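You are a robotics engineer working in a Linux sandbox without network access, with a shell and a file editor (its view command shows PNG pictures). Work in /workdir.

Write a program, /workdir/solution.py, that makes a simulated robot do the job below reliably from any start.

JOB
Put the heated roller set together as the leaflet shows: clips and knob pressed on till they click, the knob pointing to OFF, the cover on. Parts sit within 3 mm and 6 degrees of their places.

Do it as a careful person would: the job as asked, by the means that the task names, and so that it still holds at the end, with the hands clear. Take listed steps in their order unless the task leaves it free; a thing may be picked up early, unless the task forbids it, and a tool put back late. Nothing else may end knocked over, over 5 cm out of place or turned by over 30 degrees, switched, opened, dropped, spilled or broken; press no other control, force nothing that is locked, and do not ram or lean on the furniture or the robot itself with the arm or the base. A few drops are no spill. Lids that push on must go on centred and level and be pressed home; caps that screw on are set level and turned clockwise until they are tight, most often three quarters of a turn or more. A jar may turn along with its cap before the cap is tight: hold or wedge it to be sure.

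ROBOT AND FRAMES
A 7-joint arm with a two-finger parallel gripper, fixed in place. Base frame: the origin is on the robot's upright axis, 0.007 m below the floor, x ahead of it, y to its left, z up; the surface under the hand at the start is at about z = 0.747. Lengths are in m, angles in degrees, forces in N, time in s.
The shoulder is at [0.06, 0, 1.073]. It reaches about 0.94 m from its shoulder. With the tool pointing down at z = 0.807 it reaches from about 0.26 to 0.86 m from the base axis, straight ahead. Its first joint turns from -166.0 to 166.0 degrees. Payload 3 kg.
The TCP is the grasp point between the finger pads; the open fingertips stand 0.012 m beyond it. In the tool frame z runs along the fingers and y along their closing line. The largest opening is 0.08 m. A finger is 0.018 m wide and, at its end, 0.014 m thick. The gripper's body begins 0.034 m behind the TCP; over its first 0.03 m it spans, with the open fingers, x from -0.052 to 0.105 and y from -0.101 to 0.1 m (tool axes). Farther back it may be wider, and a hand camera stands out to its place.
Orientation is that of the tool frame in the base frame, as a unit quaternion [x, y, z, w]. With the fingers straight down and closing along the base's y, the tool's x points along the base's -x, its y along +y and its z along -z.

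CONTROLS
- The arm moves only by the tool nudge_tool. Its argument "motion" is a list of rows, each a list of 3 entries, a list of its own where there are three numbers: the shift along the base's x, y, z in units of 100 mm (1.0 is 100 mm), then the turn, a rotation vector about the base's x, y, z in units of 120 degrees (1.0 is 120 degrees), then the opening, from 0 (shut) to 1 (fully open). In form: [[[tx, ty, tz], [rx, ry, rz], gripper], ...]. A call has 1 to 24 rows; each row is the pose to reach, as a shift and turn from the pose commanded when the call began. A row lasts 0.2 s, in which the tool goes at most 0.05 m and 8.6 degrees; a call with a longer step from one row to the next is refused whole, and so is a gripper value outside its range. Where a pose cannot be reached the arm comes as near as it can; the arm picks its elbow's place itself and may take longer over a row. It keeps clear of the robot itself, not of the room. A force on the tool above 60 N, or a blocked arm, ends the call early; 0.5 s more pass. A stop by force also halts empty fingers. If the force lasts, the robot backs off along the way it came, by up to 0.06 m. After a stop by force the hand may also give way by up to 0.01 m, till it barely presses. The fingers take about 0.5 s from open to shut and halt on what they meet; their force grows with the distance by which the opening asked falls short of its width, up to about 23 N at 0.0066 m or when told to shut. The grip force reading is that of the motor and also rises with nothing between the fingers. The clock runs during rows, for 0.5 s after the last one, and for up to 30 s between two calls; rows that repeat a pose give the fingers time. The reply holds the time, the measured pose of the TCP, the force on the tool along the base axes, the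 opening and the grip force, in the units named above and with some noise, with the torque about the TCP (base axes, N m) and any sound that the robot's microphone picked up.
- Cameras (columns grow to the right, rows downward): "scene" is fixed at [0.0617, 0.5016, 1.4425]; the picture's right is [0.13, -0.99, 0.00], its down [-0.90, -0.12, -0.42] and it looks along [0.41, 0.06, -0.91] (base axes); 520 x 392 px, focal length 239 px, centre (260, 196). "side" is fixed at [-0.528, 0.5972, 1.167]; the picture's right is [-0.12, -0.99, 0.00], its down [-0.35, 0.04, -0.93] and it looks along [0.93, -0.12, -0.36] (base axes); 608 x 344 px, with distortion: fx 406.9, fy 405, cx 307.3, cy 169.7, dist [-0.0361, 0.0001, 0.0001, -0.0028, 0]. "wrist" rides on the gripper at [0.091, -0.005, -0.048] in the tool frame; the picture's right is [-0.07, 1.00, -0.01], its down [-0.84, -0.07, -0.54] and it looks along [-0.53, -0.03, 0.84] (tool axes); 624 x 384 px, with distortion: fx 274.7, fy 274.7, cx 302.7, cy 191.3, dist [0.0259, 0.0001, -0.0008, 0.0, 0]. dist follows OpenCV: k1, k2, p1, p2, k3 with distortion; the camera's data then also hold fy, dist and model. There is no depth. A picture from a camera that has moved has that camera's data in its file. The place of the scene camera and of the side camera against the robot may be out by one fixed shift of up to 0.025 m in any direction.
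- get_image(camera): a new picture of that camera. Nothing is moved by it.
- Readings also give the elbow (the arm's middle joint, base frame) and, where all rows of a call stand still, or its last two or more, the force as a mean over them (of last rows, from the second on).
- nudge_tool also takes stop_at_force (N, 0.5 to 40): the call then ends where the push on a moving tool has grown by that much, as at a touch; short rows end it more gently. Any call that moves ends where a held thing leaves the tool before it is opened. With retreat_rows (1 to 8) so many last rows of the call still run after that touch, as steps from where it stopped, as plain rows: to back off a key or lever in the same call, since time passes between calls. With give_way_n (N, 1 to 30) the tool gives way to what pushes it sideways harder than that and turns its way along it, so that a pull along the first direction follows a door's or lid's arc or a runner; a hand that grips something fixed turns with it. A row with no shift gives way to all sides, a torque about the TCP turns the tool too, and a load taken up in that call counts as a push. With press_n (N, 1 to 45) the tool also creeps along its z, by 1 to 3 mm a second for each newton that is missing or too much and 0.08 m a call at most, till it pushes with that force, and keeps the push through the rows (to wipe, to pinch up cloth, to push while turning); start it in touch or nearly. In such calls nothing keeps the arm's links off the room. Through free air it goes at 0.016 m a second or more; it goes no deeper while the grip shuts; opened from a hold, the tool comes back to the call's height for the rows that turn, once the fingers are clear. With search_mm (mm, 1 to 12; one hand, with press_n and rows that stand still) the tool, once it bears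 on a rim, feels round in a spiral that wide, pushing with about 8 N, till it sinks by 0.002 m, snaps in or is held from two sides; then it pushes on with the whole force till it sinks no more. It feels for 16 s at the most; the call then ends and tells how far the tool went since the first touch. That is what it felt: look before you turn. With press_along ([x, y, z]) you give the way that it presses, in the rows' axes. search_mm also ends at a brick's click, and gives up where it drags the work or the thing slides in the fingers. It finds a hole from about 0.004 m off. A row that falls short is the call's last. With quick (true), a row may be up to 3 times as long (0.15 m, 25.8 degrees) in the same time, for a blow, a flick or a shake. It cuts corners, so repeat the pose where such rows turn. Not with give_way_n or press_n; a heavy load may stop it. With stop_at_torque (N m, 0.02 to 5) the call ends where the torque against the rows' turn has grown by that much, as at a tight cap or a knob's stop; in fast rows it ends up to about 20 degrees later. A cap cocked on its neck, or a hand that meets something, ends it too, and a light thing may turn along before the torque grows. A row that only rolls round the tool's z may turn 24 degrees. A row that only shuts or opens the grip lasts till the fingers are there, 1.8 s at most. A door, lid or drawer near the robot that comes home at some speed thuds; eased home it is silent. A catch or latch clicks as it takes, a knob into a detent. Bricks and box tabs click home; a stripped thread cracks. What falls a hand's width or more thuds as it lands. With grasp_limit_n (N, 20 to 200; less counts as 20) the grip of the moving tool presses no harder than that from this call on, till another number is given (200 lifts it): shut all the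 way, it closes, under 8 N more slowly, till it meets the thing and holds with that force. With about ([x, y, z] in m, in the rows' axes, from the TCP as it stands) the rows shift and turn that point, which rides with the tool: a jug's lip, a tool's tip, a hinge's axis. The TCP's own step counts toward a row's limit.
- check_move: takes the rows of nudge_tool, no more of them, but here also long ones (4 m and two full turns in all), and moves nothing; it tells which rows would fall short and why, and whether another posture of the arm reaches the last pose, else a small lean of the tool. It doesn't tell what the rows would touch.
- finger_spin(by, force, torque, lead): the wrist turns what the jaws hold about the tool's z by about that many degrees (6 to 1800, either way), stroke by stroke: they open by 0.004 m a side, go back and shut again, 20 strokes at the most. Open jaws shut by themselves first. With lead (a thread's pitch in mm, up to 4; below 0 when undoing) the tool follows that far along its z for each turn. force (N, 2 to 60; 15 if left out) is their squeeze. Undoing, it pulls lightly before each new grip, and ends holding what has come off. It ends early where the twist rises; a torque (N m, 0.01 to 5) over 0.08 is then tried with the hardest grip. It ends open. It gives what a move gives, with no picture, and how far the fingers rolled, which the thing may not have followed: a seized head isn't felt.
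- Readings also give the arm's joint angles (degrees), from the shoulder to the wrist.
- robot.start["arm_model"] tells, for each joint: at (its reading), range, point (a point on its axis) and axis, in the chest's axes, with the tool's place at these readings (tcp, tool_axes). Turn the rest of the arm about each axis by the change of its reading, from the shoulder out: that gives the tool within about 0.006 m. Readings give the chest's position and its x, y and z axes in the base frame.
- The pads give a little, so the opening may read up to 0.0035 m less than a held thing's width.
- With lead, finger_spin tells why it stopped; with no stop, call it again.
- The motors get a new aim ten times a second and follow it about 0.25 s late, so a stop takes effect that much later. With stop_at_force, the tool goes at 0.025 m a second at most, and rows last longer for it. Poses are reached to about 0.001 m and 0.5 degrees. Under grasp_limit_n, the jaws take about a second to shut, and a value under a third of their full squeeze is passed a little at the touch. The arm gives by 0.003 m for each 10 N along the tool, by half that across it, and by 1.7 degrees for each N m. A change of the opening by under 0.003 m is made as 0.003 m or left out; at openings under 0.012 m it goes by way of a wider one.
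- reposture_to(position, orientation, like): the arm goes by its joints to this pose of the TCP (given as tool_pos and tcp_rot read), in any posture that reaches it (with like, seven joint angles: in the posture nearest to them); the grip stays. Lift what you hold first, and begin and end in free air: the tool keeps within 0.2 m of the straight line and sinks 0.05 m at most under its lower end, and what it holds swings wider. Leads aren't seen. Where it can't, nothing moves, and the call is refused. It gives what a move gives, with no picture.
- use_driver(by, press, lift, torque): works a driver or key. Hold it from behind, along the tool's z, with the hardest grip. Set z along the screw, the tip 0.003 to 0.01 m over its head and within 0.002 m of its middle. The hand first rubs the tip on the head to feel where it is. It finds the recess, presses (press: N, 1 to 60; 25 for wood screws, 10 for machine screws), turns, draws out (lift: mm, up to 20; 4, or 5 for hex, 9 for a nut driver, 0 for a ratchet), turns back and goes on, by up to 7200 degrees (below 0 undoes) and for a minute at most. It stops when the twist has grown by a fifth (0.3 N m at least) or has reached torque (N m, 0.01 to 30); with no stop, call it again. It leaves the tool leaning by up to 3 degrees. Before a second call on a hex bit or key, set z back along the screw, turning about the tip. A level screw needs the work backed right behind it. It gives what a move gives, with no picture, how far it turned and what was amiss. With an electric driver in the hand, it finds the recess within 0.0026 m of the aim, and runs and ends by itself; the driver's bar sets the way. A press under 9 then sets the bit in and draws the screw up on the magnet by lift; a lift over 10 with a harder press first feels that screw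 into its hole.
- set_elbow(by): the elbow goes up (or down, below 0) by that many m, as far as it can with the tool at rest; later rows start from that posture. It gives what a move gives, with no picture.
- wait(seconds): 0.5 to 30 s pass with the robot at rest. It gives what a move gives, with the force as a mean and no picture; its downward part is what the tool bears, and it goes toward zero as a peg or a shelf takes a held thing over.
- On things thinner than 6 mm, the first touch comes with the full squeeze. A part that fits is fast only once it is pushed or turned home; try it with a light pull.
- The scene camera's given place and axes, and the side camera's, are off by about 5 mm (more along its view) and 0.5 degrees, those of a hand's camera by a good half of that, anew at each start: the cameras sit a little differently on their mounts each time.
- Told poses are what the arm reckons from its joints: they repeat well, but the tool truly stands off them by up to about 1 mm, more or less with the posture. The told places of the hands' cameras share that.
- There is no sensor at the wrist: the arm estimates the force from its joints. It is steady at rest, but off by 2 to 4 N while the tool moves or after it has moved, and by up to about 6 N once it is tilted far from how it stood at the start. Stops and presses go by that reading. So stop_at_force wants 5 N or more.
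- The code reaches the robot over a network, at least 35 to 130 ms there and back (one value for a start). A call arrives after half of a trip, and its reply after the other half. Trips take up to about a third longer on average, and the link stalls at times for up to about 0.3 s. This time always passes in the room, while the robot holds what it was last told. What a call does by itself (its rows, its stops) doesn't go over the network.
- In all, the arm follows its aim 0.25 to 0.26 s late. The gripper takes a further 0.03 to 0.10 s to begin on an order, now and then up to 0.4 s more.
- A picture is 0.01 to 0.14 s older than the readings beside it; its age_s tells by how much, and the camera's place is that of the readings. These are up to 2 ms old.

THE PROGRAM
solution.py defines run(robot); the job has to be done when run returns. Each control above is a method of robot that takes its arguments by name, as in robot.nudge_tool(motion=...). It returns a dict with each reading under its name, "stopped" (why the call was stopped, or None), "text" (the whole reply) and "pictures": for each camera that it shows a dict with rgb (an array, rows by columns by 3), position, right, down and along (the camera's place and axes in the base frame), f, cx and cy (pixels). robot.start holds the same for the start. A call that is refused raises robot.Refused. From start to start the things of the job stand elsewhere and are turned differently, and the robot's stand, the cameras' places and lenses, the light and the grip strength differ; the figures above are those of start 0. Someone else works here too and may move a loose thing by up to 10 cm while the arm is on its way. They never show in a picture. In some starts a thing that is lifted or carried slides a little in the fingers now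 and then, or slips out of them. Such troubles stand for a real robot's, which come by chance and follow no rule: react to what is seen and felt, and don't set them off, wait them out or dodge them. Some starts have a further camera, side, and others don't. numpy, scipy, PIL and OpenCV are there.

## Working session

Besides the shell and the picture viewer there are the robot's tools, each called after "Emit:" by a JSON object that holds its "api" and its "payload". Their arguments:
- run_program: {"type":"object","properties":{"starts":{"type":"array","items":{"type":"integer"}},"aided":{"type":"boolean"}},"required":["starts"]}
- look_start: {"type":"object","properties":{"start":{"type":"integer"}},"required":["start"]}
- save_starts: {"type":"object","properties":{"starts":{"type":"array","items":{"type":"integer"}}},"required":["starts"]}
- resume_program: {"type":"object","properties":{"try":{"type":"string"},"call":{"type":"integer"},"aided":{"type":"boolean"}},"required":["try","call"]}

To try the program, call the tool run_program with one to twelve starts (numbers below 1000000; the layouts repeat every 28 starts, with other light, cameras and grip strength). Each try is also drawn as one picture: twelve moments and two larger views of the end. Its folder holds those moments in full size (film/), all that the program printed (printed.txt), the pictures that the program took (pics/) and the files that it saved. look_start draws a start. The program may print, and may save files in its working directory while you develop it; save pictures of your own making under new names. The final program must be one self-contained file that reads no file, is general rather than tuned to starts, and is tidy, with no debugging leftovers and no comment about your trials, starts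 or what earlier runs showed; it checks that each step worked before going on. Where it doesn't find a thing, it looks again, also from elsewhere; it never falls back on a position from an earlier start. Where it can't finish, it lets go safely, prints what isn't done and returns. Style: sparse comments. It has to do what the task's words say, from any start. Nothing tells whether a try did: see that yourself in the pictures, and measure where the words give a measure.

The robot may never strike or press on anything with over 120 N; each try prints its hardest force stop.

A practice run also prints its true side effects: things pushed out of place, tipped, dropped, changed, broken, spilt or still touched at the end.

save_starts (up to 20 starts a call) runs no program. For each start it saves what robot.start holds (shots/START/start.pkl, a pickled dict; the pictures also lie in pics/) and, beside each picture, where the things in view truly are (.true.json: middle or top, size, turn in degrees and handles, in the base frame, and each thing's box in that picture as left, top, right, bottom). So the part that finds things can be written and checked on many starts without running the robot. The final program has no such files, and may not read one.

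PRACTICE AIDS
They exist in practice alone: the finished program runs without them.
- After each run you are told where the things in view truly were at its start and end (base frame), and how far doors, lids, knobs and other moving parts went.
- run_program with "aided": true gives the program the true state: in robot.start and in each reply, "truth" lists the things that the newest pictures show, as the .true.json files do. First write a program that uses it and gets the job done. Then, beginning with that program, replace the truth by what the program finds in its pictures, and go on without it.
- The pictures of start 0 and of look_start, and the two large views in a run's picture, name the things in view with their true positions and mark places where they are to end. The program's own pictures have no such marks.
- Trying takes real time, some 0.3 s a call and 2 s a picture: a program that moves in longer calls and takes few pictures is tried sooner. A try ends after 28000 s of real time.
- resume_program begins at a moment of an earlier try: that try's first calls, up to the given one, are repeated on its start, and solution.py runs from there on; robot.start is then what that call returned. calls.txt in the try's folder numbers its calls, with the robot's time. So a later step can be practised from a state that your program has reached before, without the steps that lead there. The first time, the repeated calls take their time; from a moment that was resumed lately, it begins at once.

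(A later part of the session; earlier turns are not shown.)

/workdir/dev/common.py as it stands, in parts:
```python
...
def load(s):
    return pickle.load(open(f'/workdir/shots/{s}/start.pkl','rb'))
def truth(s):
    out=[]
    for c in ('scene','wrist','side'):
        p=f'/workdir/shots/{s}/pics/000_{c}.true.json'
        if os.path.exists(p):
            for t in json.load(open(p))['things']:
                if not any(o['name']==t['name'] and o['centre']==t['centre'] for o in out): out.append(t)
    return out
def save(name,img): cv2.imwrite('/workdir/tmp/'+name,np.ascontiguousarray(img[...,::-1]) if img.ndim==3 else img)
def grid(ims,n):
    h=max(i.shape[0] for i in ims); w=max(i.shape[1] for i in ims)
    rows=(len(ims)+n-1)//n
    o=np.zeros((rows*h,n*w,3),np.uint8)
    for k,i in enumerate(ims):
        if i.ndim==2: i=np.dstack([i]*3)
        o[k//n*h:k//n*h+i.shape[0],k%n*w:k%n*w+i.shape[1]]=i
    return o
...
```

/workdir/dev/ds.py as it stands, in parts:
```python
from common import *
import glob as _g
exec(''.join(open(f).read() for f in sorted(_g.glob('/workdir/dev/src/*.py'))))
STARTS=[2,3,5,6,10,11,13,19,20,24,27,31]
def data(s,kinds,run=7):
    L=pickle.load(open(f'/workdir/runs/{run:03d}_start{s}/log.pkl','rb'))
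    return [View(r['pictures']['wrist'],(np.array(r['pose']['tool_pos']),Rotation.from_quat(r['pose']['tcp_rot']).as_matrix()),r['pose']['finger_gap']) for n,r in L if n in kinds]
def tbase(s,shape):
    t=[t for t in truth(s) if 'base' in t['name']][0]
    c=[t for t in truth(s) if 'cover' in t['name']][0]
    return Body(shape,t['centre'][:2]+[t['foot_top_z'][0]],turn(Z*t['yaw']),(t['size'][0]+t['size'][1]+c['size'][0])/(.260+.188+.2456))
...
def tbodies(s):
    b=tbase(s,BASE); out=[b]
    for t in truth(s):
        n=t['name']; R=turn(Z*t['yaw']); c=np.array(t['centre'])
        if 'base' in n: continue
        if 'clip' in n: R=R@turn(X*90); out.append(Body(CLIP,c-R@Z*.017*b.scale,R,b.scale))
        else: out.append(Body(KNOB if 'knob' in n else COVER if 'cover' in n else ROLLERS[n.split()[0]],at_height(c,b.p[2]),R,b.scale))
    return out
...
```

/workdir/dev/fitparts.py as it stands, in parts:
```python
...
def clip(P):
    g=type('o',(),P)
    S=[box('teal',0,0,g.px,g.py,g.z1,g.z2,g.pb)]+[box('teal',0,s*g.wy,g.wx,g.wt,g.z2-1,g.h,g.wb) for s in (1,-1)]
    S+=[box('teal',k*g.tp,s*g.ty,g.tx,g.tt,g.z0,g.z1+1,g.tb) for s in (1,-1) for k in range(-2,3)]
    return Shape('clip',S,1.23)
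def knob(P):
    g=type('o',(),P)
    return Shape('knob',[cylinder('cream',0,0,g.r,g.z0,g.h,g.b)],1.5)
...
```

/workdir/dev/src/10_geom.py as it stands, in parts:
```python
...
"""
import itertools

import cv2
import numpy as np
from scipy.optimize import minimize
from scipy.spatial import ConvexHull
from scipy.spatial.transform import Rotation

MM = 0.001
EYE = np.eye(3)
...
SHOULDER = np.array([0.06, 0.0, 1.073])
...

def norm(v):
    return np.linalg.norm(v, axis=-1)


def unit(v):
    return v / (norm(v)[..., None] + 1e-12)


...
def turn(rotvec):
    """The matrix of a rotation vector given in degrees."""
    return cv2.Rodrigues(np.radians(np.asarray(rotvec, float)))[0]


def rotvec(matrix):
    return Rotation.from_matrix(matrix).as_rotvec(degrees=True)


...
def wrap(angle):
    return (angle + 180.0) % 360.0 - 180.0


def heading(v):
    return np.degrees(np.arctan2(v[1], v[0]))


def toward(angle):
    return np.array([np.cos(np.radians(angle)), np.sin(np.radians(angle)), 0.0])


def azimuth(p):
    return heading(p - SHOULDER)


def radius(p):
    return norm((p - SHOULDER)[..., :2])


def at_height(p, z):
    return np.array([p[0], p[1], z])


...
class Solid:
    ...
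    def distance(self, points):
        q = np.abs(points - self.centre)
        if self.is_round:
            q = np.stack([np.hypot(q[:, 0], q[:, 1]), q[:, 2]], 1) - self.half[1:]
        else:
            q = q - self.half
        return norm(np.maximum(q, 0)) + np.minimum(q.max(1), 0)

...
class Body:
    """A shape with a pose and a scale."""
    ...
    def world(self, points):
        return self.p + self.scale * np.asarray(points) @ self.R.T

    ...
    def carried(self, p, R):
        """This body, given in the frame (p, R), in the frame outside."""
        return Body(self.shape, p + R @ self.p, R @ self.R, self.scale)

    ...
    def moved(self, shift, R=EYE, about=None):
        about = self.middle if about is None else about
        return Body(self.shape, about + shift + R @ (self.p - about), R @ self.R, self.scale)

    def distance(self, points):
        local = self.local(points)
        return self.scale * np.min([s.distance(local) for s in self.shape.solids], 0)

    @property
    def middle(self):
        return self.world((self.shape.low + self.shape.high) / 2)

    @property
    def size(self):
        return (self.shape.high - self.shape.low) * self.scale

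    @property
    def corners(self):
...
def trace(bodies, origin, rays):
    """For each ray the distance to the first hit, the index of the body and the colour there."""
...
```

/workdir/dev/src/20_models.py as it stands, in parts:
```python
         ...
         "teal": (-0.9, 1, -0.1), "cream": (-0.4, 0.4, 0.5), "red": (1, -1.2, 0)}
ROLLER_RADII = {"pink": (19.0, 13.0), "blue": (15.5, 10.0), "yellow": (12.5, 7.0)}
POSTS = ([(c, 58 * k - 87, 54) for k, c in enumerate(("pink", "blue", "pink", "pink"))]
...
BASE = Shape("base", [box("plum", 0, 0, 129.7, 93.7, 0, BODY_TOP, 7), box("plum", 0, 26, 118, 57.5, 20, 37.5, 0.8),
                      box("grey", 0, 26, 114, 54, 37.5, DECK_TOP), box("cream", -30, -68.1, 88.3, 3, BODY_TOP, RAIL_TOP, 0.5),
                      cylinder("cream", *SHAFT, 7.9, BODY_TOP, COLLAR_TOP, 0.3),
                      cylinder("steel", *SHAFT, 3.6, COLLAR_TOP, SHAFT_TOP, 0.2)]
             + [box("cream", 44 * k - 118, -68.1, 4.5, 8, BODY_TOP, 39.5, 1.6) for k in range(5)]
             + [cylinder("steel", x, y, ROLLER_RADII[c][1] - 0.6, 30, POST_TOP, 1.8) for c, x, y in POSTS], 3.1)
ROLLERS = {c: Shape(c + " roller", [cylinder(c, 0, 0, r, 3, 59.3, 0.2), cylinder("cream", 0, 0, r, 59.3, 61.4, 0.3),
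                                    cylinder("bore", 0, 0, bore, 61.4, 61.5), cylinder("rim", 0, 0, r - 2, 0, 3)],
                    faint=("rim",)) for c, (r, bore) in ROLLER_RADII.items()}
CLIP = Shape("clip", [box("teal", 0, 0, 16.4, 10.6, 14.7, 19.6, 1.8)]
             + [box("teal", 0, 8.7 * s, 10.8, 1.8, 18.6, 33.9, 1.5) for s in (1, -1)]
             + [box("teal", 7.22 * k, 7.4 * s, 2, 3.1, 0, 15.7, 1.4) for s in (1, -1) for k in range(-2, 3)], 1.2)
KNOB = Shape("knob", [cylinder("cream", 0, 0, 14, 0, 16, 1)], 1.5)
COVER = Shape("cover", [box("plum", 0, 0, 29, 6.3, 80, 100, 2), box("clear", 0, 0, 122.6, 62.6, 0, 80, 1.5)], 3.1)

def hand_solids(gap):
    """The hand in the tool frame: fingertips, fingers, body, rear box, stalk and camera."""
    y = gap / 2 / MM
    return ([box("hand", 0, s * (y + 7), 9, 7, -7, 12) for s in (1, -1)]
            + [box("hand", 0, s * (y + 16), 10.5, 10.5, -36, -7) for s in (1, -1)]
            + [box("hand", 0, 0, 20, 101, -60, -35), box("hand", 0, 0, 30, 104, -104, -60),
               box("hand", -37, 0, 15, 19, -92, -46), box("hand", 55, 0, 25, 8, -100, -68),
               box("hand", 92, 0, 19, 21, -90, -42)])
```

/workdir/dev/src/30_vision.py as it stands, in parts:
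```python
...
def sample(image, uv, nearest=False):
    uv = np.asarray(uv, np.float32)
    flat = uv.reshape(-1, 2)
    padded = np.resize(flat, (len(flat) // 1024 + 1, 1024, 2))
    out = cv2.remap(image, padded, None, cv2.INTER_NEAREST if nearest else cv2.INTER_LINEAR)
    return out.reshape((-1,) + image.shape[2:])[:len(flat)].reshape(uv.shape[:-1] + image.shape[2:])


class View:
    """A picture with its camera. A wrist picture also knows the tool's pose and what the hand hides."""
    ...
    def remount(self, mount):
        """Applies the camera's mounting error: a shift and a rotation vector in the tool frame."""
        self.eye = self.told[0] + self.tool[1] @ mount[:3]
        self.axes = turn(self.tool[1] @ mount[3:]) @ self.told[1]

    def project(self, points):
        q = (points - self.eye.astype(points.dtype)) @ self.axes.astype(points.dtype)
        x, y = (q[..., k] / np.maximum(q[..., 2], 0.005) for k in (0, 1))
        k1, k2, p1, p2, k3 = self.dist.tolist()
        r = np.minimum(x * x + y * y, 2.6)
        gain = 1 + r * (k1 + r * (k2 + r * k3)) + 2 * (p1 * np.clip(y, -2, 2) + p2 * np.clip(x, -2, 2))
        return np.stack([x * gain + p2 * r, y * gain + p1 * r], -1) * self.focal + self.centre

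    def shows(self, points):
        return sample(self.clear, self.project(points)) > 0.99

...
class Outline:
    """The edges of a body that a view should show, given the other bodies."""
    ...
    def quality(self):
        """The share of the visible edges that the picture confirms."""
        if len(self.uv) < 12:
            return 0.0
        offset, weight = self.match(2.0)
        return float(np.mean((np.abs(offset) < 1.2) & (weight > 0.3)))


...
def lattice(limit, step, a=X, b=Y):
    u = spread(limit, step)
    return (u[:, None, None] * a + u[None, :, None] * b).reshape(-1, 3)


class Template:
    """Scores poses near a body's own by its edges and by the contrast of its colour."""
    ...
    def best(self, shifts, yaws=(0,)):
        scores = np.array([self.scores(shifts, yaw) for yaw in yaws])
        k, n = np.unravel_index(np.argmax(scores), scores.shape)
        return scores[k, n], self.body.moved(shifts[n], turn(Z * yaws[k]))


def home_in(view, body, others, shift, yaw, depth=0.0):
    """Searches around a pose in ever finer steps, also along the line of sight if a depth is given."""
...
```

```bash
cd /workdir/dev && cat > t.py <<'E'
from ds import *
P=np.array([list(load(s)['tool_pos'])+list(load(s)['tcp_rot'])+[load(s)['finger_gap'],azimuth(np.array(load(s)['tool_pos']))-azimuth(tbase(s,BASE).p),radius(tbase(s,BASE).p),tbase(s,BASE).p[2],tbase(s,BASE).scale] for s in range(100)]); P[:,3:7]=abs(P[:,3:7])
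print(P.min(0),P.max(0),sep='\n')
print(collections.Counter((t['name'],round(t['tilt']/10)*10) for s in range(100) for t in truth(s)) if (collections:=__import__('collections')) else 0)
cal=pickle.load(open('cal.pkl','rb'))
ims=[]
for s in STARTS:
    base=Body(BASE,*cal[s][:3]); V=data(s,['survey'])
    G=(at_height(SHOULDER,base.p[2])+lattice(1.2,.01)).reshape(241,241,3)
    bare=np.zeros((241,241),bool)
    d=base.distance(G.reshape(-1,3)).reshape(241,241)
    start=(d>.02)&(d<.05)&(radius(G)<.7)
    for v in sorted(V,key=lambda v:norm(v.eye-base.p)):
        e=cv2.GaussianBlur(v.logs,(0,0),1.0); e=e-.65*e.mean(2,keepdims=True)
        e=np.sqrt(sum(dot(g,g) for g in (cv2.Sobel(e,cv2.CV_32F,k,1-k,scale=1/8) for k in (0,1))))
        e=cv2.blur(e,(3,3)); thr=.004+1.5*np.percentile(e,20)
        sm=cv2.erode(np.uint8((e<thr)&(v.clear>0)),np.ones((3,3)))
        n,L=cv2.connectedComponents(sm,connectivity=4)
        l=sample(np.float32(L),v.project(G),True).astype(int)
        c=np.bincount(l[start|bare],minlength=n); c[0]=0
        bare|=c[l]>=25
    cl=cv2.morphologyEx(np.uint8(~bare&(d>.02)),cv2.MORPH_OPEN,cv2.getStructuringElement(cv2.MORPH_ELLIPSE,(17,17)))
    im=np.dstack([cl*200,bare*200,(d<0.001)*255]).astype(np.uint8); im=cv2.resize(im,None,fx=2,fy=2,interpolation=cv2.INTER_NEAREST)
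    px=lambda p:(int((p[1]+1.205)*200),int((p[0]-.06+1.205)*200))
    for b in tbodies(s): cv2.circle(im,px(b.middle),3,(255,255,255),-1)
    x,y,h,_,w,_=pickle.load(open('leafpose.pkl','rb'))[s]; t=np.array([-np.sin(h),np.cos(h)])*w/2
    cv2.line(im,px([x,y]+t),px([x,y]-t),(255,255,0)); cv2.circle(im,px(SHOULDER),140,(0,0,0))
    ims.append(im[170:,130:][::-1,::-1])
save('a.png',grid(ims,4))
E
python t.py
```

```text
[ -0.06   -0.152   0.984   0.      1.      0.      0.      0.08  -48.347   0.537   0.73    0.931]
[ 0.551  0.554  1.098  0.002  1.     0.002  0.002  0.08  58.195  0.745  0.75   0.998]
Counter({('teal claw clip', 90): 400, ('pink set roller', 0): 300, ('blue set roller', 0): 300, ('yellow set roller', 0): 300, ('plum roller base', 0): 100, ('clear roller cover', 0): 100, ('cream heat knob', 0): 100})
```

View /workdir/tmp/a.png

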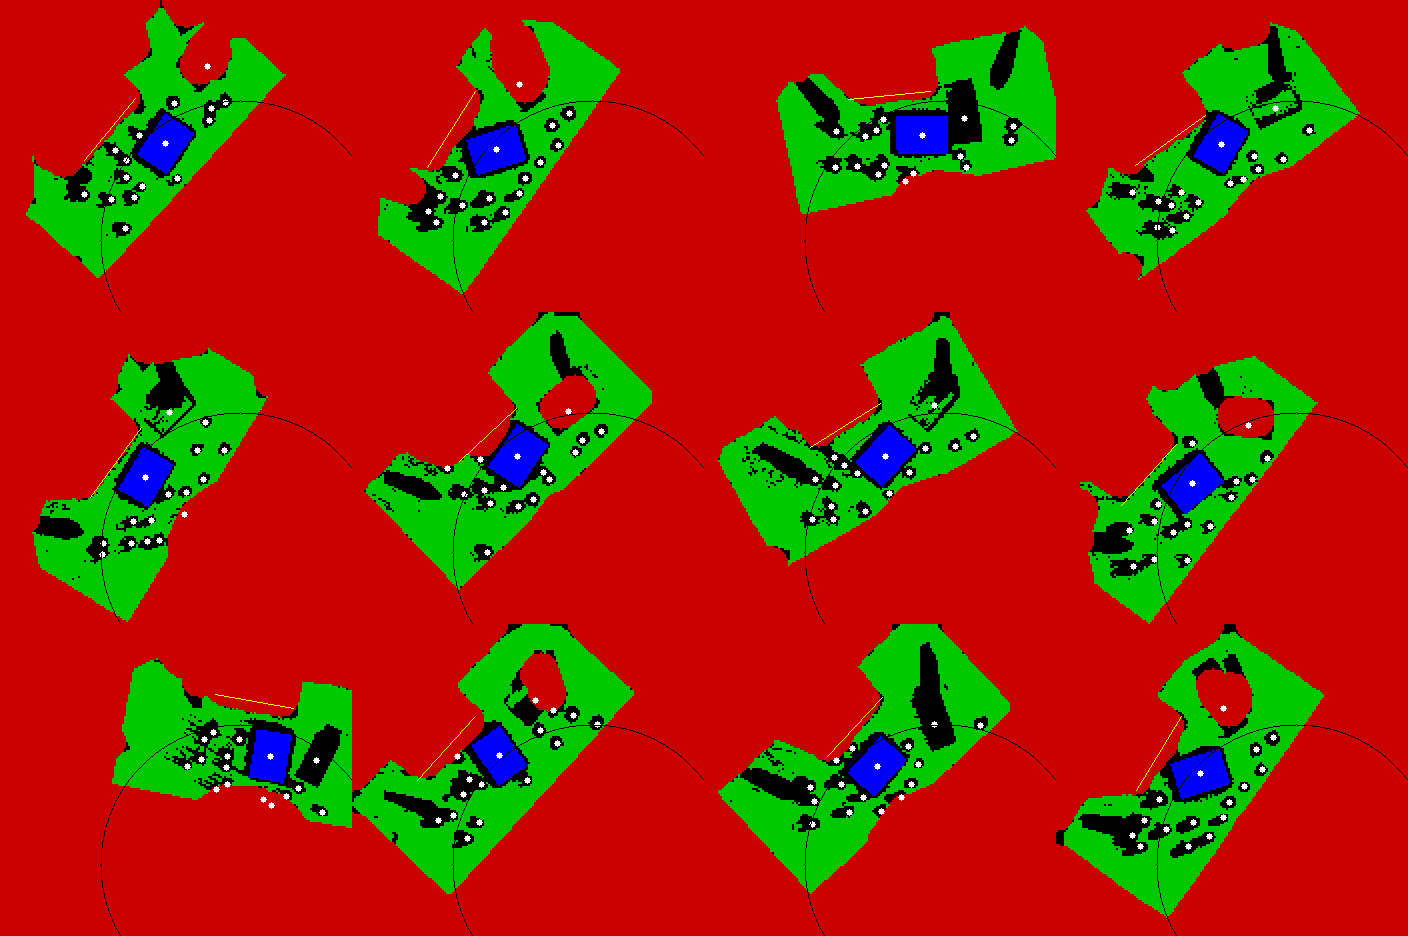

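```bash
cd /workdir/dev && python - <<'E'
p='src/10_geom.py'; s=open(p).read()
a=s.index('    @property\n    def corners'); b=s.index('    @property\n    def tilt')
s=s[:a]+'''    def extent(self, direction):
        """How far it reaches from its middle in a direction."""
        half = np.abs(direction @ self.R) * self.size / 2
        return np.hypot(*half[:2]) + half[2] if self.shape.is_round else half.sum()

    @property
    def bottom(self):
        return self.middle[2] - self.extent(Z)

    @property
    def top(self):
        return self.middle[2] + self.extent(Z)

'''+s[b:]
s=s.replace("from scipy.optimize import minimize\nfrom scipy.spatial import ConvexHull\n","")
open(p,'w').write(s+'\n')
p='src/20_models.py'; s=open(p).read()
a=s.index('TINTS ='); b=s.index('ROLLER_RADII =')
s=s[:a]+'''TINTS = {"plum": (0.35, -1, 0.4), "pink": (0.8, -1, 0.2), "blue": (-0.25, -0.03, 0.28), "yellow": (0.5, 0.5, -1),
         "teal": (-0.22, 0.24, -0.02), "cream": (-0.4, 0.4, 0.5), "red": (1, -1.2, 0)}
'''+s[b:]
s=s.replace('''

def hand_solids''','''PARTS = {COVER: 1, CLIP: 4, **{shape: 3 for shape in ROLLERS.values()}, KNOB: 1}


def hand_solids''')
open(p,'w').write(s)
E
sed -i 's/^import glob as _g/import glob as _g\nfrom scipy.spatial import ConvexHull/' ds.py
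cat > src/40_detect.py <<'E'
# ---------------------------------------------------------------- finding things

def rest_poses(shape, any_way):
    """The ways in which a shape usually lies on a flat top, or all of them."""
    if shape is CLIP:
        ways = [(X * 90, 360), (X * 0, 180), (X * 180, 180), (Y * 90, 360)]
    elif shape.is_round:
        ways = [(X * 0, 1), (X * 90, 360)] + [(X * 180, 1)] * (shape is KNOB)
    else:
        ways = [(X * 0, 360 if shape is BASE else 180)]
    return [turn(Z * yaw) @ turn(way) for way, span in (ways if any_way else ways[:1]) for yaw in range(0, span, 20)]


def resting(body, floor):
    return body.moved(Z * (floor - body.bottom))


def seeds(view, shape, floor, known, allowed):
    """Rays toward the spots of a shape's colour that no known body explains, the clearest first."""
    height = floor + shape.spot[2]
    ahead = view.eye + view.axes[:, 2] * (height - view.eye[2]) / min(view.axes[2, 2], -0.5)
    grid = at_height(ahead, height) + lattice(1.4 * abs(view.eye[2] - height) + 0.05, shape.spot_radius / 12)
    grid = np.float32(grid.reshape(round(len(grid) ** 0.5), -1, 3))
    uv = view.project(grid)
    seen = sample(view.clear, uv, nearest=True)
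    found = []
    for colour, width in [("red", 1.5)] * (shape is KNOB) + [(shape.colour, 4.0)]:
        tint = sample(view.tint(colour), uv) * seen
        inner, outer = (cv2.GaussianBlur(tint, (0, 0), s) / (cv2.GaussianBlur(seen, (0, 0), s) + 1e-4)
                        for s in (width, 3 * width))
        spot = (inner - outer) * seen
        peaks = (spot == cv2.dilate(spot, np.ones((13, 13)))) & (spot > 0.015) & allowed(grid)
        rays = unit(grid[peaks][np.argsort(-spot[peaks])] - view.eye)
        _, which, hit = trace(known, view.eye, rays)
        found += list(rays[(which < 0) | (hit == "clear")][:5])
    return found


def guess(view, shape, ray, floor, scale, known, any_way=False):
    """The resting pose of a shape that best explains what is seen along a ray, after its score."""
    reach = 0.5 * shape.spot_radius
    tried = []
    for R in rest_poses(shape, any_way):
        body = resting(Body(shape, np.zeros(3), R, scale), floor)
        spot = body.world(shape.spot)
        body = body.moved(view.eye + ray * (spot[2] - view.eye[2]) / ray[2] - spot)
        tried.append(Template(view, body, known).best(lattice(reach, reach / 7)))
    tried = sorted(tried, key=first, reverse=True)[:3]
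    if tried[0][0] < 0.55:
        return tried[0]
    depth = 0.03 if shape is BASE else 0
    return max((home_in(view, b, known, 0.3 * reach, 0 if b.spins else 12, depth) for _, b in tried), key=first)


def settle(views, body, others):
    """Fits a body that rests on a known level."""
    return fit(views, body, others, [0.004, 0.004, 1e-6], [1e-3, 1e-3, 1e-3 if body.spins else 5])


def evidence(views, body, others):
    """The share of a body's edges that is confirmed by the views that show it. None if none does."""
    outlines = [Outline(v, body, others) for v in views]
    shown = [o for o in outlines if len(o.uv) >= max(12, 0.45 * o.whole)]
    return np.average([o.quality() for o in shown], weights=[len(o.uv) for o in shown]) if shown else None


def pointed(view, knob):
    """The knob turned so that its y runs along the red pointer. None if no pointer shows."""
    face = lattice(0.013, 0.00025)
    face = face[norm(face) < 0.0125]
    points = knob.world(face + KNOB.high[2] * Z)
    seen = view.shows(points)
    if seen.mean() < 0.5:
        return None
    face, red = face[seen], sample(view.tint("red"), view.project(points[seen]))
    red -= np.median(red)
    weight = np.clip(red / (red.max() + 1e-6), 0.25, 0.7) - 0.25
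    if red.max() < 0.15 or weight.mean() > 0.12:
        return None
    centre = np.average(face, 0, weight)
    sizes, axes = np.linalg.eigh(np.cov(face.T, aweights=weight))
    if norm(centre) > 0.006 or sizes[2] < 1.3 * sizes[1]:
        return None
    along = axes[:, 2] * np.sign(axes[:, 2] @ centre / 0.002 + weight @ ((face - centre) @ axes[:, 2]) ** 3
                                 / (0.4 * weight.sum() * sizes[2] ** 1.5))
    return Body(KNOB, knob.p, knob.R @ turn(Z * (heading(along) - 90)), knob.scale)


def find_base(view, floor, scale):
    for ray in seeds(view, BASE, floor, [], lambda p: (radius(p) > 0.3) & (radius(p) < 0.95)):
        score, base = guess(view, BASE, ray, floor, scale, [])
        if score > 1.15:
            base = fit([view], base, (), [0.02] * 3, [0.01, 0.01, 3])
            if (evidence([view], base, ()) or 0) > 0.6:
                return base
    return None


class Ground:
    """A map of the open table, and of the leaflet and other clutter that rise behind it."""

    CELL, SPAN = 0.01, 1.25

    def __init__(self, views, base):
        self.height = base.p[2]
        grid = at_height(SHOULDER, self.height) + lattice(self.SPAN, self.CELL)
        self.grid = grid.reshape(round(len(grid) ** 0.5), -1, 3)
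        beside = np.abs(base.distance(grid) - 0.035).reshape(self.grid.shape[:2]) < 0.015
        self.bare = np.zeros_like(beside)
        for view in sorted(views, key=lambda v: norm(v.eye - base.p)):
            rough = cv2.blur(np.sqrt(view.tensor[..., 0] + view.tensor[..., 2]), (4, 4))
            smooth = (rough < 0.004 + 1.4 * np.percentile(rough, 20)) & (view.clear > 0)
            count, labels = cv2.connectedComponents(cv2.erode(np.uint8(smooth), np.ones((3, 3))), connectivity=4)
            labels = sample(np.float32(labels), view.project(self.grid), nearest=True).astype(int)
            votes = np.bincount(labels[self.bare | beside & (radius(self.grid) < radius(base.p))], minlength=count)
            self.bare |= (votes[labels] >= 25) & (labels > 0)
        self.explain([base])

    def explain(self, bodies):
        """Counts the places of these bodies as open table."""
        for body in bodies:
            self.bare |= body.distance(self.grid.reshape(-1, 3)).reshape(self.bare.shape) < 0.02
        disc = cv2.getStructuringElement(cv2.MORPH_ELLIPSE, (17, 17))
        clutter = cv2.dilate(cv2.morphologyEx(np.uint8(~self.bare), cv2.MORPH_OPEN, disc), np.ones((3, 3))) & ~self.bare
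        inside, outside = (cv2.distanceTransform(m, cv2.DIST_L2, 5) * self.CELL for m in (clutter, 1 - clutter))
        behind = np.any([self.read(np.float32(self.bare), SHOULDER + k * (self.grid - SHOULDER))
                         for k in (0.6, 0.7, 0.8, 0.9)], 0)
        self.margins, self.rise = outside - inside, np.float32(1.7 * (inside * behind - 0.015))

    def read(self, layer, points):
        return sample(layer, ((points - SHOULDER)[..., 1::-1] + self.SPAN) / self.CELL)

    def margin(self, points):
        """How far inside the open table these points are."""
        return self.read(self.margins, points)

    def clearance(self, points):
        rise = self.read(self.rise, points)
        return np.min(0.5 * (points[:, 2] - self.height - rise), where=rise > 0, initial=1.0)


class Scene:
    """What is known of the set. Mounted parts are kept in the base's frame, a held one in the tool's."""

    def __init__(self, base, ground):
        self.base, self.ground = base, ground
        self.loose, self.mounted, self.held = [], [], None

    def on_base(self, body):
        return body.carried(self.base.p, self.base.R)

    def bodies(self, without=None, view=None):
        held = [self.held.carried(*view.tool)] if self.held and view else []
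        return [b for b in [self.base] + [self.on_base(m) for m in self.mounted] + self.loose + held if b is not without]

    def missing(self):
        shapes = [b.shape for b in self.loose + self.mounted + [self.held] if b]
        return {shape: n - shapes.count(shape) for shape, n in PARTS.items() if shapes.count(shape) < n}

    def replace(self, old, new):
        self.loose = [b for b in self.loose if b is not old] + ([new] if new else [])

    def search(self, views, any_way):
        """Looks for the missing parts in these views."""
        for shape, count in self.missing().items():
            known, found = self.bodies(view=views[-1]), []
            for view in views:
                sure = [b for score, b in found if score > 2.2]
                for ray in seeds(view, shape, self.ground.height, known + sure,
                                 lambda p: self.ground.margin(p) > -0.015 - shape.high[0]):
                    score, body = guess(view, shape, ray, self.ground.height, self.base.scale, known, any_way)
                    if score < 1.0:
                        continue
                    body = settle([view], body, known)
                    proof = evidence(views, body, known) or 0
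                    if shape is KNOB and body.spins:
                        upright = resting(Body(KNOB, body.p, EYE, body.scale), body.bottom)
                        body = pointed(view, upright) or (any_way and upright.moved(0 * Z, turn(X * 180)))
                    if body and proof > 0.5:
                        found.append((score + proof, body))
            for score, body in sorted(found, key=first, reverse=True):
                if count and min(b.distance(body.middle[None])[0] for b in self.bodies()) > 0.005:
                    note('found', shape.name, round(score, 2), body)  #D
                    self.loose.append(body)
                    count -= 1

    def follow_base(self, view):
        """Updates the base from a view that shows it. False if it is no longer there."""
        others = self.bodies(self.base, view)
        if len(Outline(view, self.base, others).uv) < 120:
            return True
        for shift, yaw in ((0, 0), (0.015, 5), (0.05, 15), (0.11, 30)):
            base = home_in(view, self.base, others, shift, yaw)[1] if shift else self.base
            around = [m.carried(base.p, base.R) for m in self.mounted] + others[len(self.mounted):]
            base = settle([view], base, around)
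            outline = Outline(view, base, around)
            if shift: note('base lost', shift, len(outline.uv), outline.quality())  #D
            if len(outline.uv) >= 80 and outline.quality() > 0.55:
                self.base = base
                return True
        return False

    def follow(self, view, body):
        """A loose body as a view shows it now. None if it is no longer there."""
        others = self.bodies(body, view)
        outline = Outline(view, body, others)
        if (norm(body.middle - view.eye) > 0.42 or len(outline.uv) < 0.7 * outline.whole
                or not view.shows(body.world(body.shape.spot))):
            return body
        score, seen = home_in(view, body, others, 0.006, 0 if body.spins else 6)
        seen = settle([view], seen, others)
        if score < 0.9 or Outline(view, seen, others).quality() < 0.4:
            note('lost', body.shape.name, round(score, 2), round(Outline(view, seen, others).quality(), 2), body)  #D
            return None
        return seen.shape is KNOB and seen.tilt < 10 and pointed(view, seen) or seen


E
cat > src/50_arm.py <<'E'
# ---------------------------------------------------------------- the arm

class Pose:
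    """A tool pose with a level closing line. A positive pitch points the fingers toward the yaw."""

    def __init__(self, p, yaw, pitch=0.0):
        self.p, self.pitch = np.asarray(p, float), pitch
        self.twist = 45 + wrap(yaw - azimuth(self.p) - 45)
        self.yaw = azimuth(self.p) + self.twist
        self.R = turn(Z * yaw) @ turn(Y * (180 - pitch))

    def shifted(self, shift):
        return Pose(self.p + shift, self.yaw, self.pitch)

    def wrist(self, swivel=0.0):
        outward = np.cross(self.R[:, 2], toward(azimuth(self.p) + swivel + 90))
        return self.p - 0.207 * self.R[:, 2] - 0.088 * unit(outward)

    @property
    def reachable(self):
        return -105 < self.twist < 195 and norm(self.wrist() - SHOULDER) < 0.714 and radius(self.p) > 0.24


@functools.lru_cache(None)
def hand_points(gap_mm):
    """Points on the undersides and flanks of the hand, in the tool frame."""
    points = []
    for solid in hand_solids(gap_mm * MM):
        step = 0.004 if solid.half.max() < 0.016 else 0.009
        cube = np.array(list(itertools.product(*(np.linspace(-1, 1, int(2 * h / step) + 2) for h in solid.half))))
        points.append(solid.centre + solid.half * cube[(np.abs(cube[:, :2]).max(1) == 1) | (cube[:, 2] == 1)])
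    return np.concatenate(points)


def hand_at(pose, gap):
    return pose.p + hand_points(round(gap / MM)) @ pose.R.T


def clearance(pose, gap, bodies, ground):
    """The least distance, up to 0.02 m, from the hand and wrist to the bodies and the clutter."""
    hand = hand_at(pose, gap)
    wrist = np.array([pose.wrist(s) for s in (-40, 0, 40)] + [pose.p - d * pose.R[:, 2] for d in (0.15, 0.2, 0.25)])
    least = min(0.02, ground.clearance(hand), ground.clearance(wrist) - 0.05)
    for body in bodies:
        outside = np.abs((hand - body.middle) @ body.R) - body.size / 2
        near = hand[outside.max(1) < least]
        if len(near):
            least = min(least, body.distance(near).min())
        if body.top > wrist[:, 2].min() - 0.075:
            least = min(least, body.distance(wrist).min() - 0.055)
    return least


def between(poses, step, angle):
    """The poses after the first, with as many put between them as the step and angle ask for."""
    path = []
    for a, b in zip(poses, poses[1:]):
        count = int(max(norm(b.p - a.p) / step, np.hypot(b.yaw - a.yaw, b.pitch - a.pitch) / angle)) + 1
        for k in np.arange(1, count + 1) / count:
            path.append(Pose(a.p + k * (b.p - a.p), a.yaw + k * (b.yaw - a.yaw), a.pitch + k * (b.pitch - a.pitch)))
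    return path


class Arm:
    def __init__(self, robot):
        self.robot, self.mount = robot, np.zeros(6)
        self.read(robot.start)
        self.opening = self.gap

    def read(self, reply):
        self.p, self.R = np.array(reply["tool_pos"], float), Rotation.from_quat(reply["tcp_rot"]).as_matrix()
        self.gap, self.force = reply["finger_gap"], np.array(reply["force"], float)
        self.stopped, self.text = reply.get("stopped"), reply.get("text", "")
        yaw = heading(self.R[:, 1]) - 90
        self.pose = Pose(self.p, yaw, np.degrees(np.arctan2(self.R[:, 2] @ toward(yaw), -self.R[2, 2])))

    def rows(self, poses):
        grip = float(np.clip(self.opening / 0.08, 0, 1))
        return [[((q.p - self.p) * 10).tolist(), (rotvec(q.R @ self.R.T) / 120).tolist(), grip] for q in poses]

    def can_reach(self, poses):
        path = between([self.pose] + poses, 1.0, 100)
        try:
            return "fall short" not in self.robot.check_move(motion=self.rows(path[:24]))["text"]
        except self.robot.Refused:
            return False

    def move(self, *goals, step=0.04, **options):
        """Goes through the goals and tells whether the last one was reached."""
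        path = between([self.pose, *goals], step, 7.5)
        for k in range(0, len(path), 22):
            piece = path[k:k + 22]
            self.read(self.robot.nudge_tool(motion=self.rows(piece), **options))
            if self.stopped or norm(self.p - piece[-1].p) > 0.006:
                note('halt', self.stopped, (self.p - piece[-1].p) / MM, self.force)  #D
                return False
        return True

    def stay(self, rows, **options):
        grip = float(np.clip(self.opening / 0.08, 0, 1))
        self.read(self.robot.nudge_tool(motion=[[[0, 0, 0], [0, 0, 0], grip]] * rows, **options))

    def grip(self, opening):
        self.opening = opening
        self.stay(3)

    def view(self):
        view = View(self.robot.get_image(camera="wrist")["pictures"]["wrist"], (self.p, self.R), self.gap)
        view.remount(self.mount)
        return view


E
python - <<'E'
p='src/10_geom.py'; s=open(p).read()
s=s.replace("import itertools\n","import functools\nimport itertools\n").replace('''def norm(v):''','''def first(pair):
    return pair[0]


def norm(v):''')
open(p,'w').write(s)
E
cat >> ds.py <<'E'
def note(*a): pass
E
cat > tdet.py <<'E'
from ds import *
import time,sys,collections
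from multiprocessing import Pool
cal=pickle.load(open('cal.pkl','rb'))
def one(s):
    V=data(s,['survey']); [v.remount(cal[s][3]) for v in V]
    base=Body(BASE,*cal[s][:3]); T=tbodies(s); t0=time.time()
    sc=Scene(base,Ground(V,base)); sc.search(V,False); out=[]
    for b in sc.loose:
        t=min([t for t in T if t.shape is b.shape],key=lambda t:norm(t.middle-b.middle)); d=norm(t.middle-b.middle)
        if d>.003: out.append((b.shape.name,round(d*1e3)))
        if b.shape is KNOB:
            v=data(s,['knob'])[0]; v.remount(cal[s][3]); c=sc.follow(v,b)
            out.append(('knob yaw',rotvec(b.R@t.R.T)[2].round(1).item(),c and rotvec(c.R@t.R.T)[2].round(1).item()))
    sc.ground.explain(sc.loose)
    print(s,{k.name:v for k,v in sc.missing().items()},out,round(time.time()-t0,1))
    g=sc.ground; return np.dstack([np.clip(g.rise*1000,0,255),g.bare*200,np.clip(g.margins*1500,0,255)]).astype(np.uint8)[80:,60:][::-1,::-1]
if __name__=='__main__':
    save('a.png',grid(Pool(2).map(one,STARTS),6))
E
python tdet.py
```

```text
2 {'yellow roller': 1} [('knob yaw', -2.5, -0.3)] 12.5
3 {'yellow roller': 1} [('knob yaw', 2.0, -0.6)] 12.8
13 {} [('knob yaw', 0.8, 0.2)] 14.2
19 {} [('knob yaw', 3.4, -0.0)] 13.9
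20 {'clip': 1, 'pink roller': 1, 'yellow roller': 1} [('blue roller', 143), ('knob yaw', -0.8, None)] 13.0
24 {'yellow roller': 1, 'knob': 1} [] 13.0
5 {} [('clip', 478), ('blue roller', 57), ('knob yaw', -2.2, None)] 13.2
6 {'yellow roller': 1} [('knob yaw', 1.4, 0.1)] 11.2
10 {'pink roller': 1, 'yellow roller': 2} [('knob yaw', -0.3, -0.9)] 15.1
11 {} [('pink roller', 3), ('blue roller', 5), ('blue roller', 4), ('knob yaw', 0.4, -0.3)] 14.2
27 {'pink roller': 1} [('knob yaw', 1.3, 0.9)] 14.1
31 {'yellow roller': 1} [('knob yaw', 0.0, 0.1)] 13.5
```

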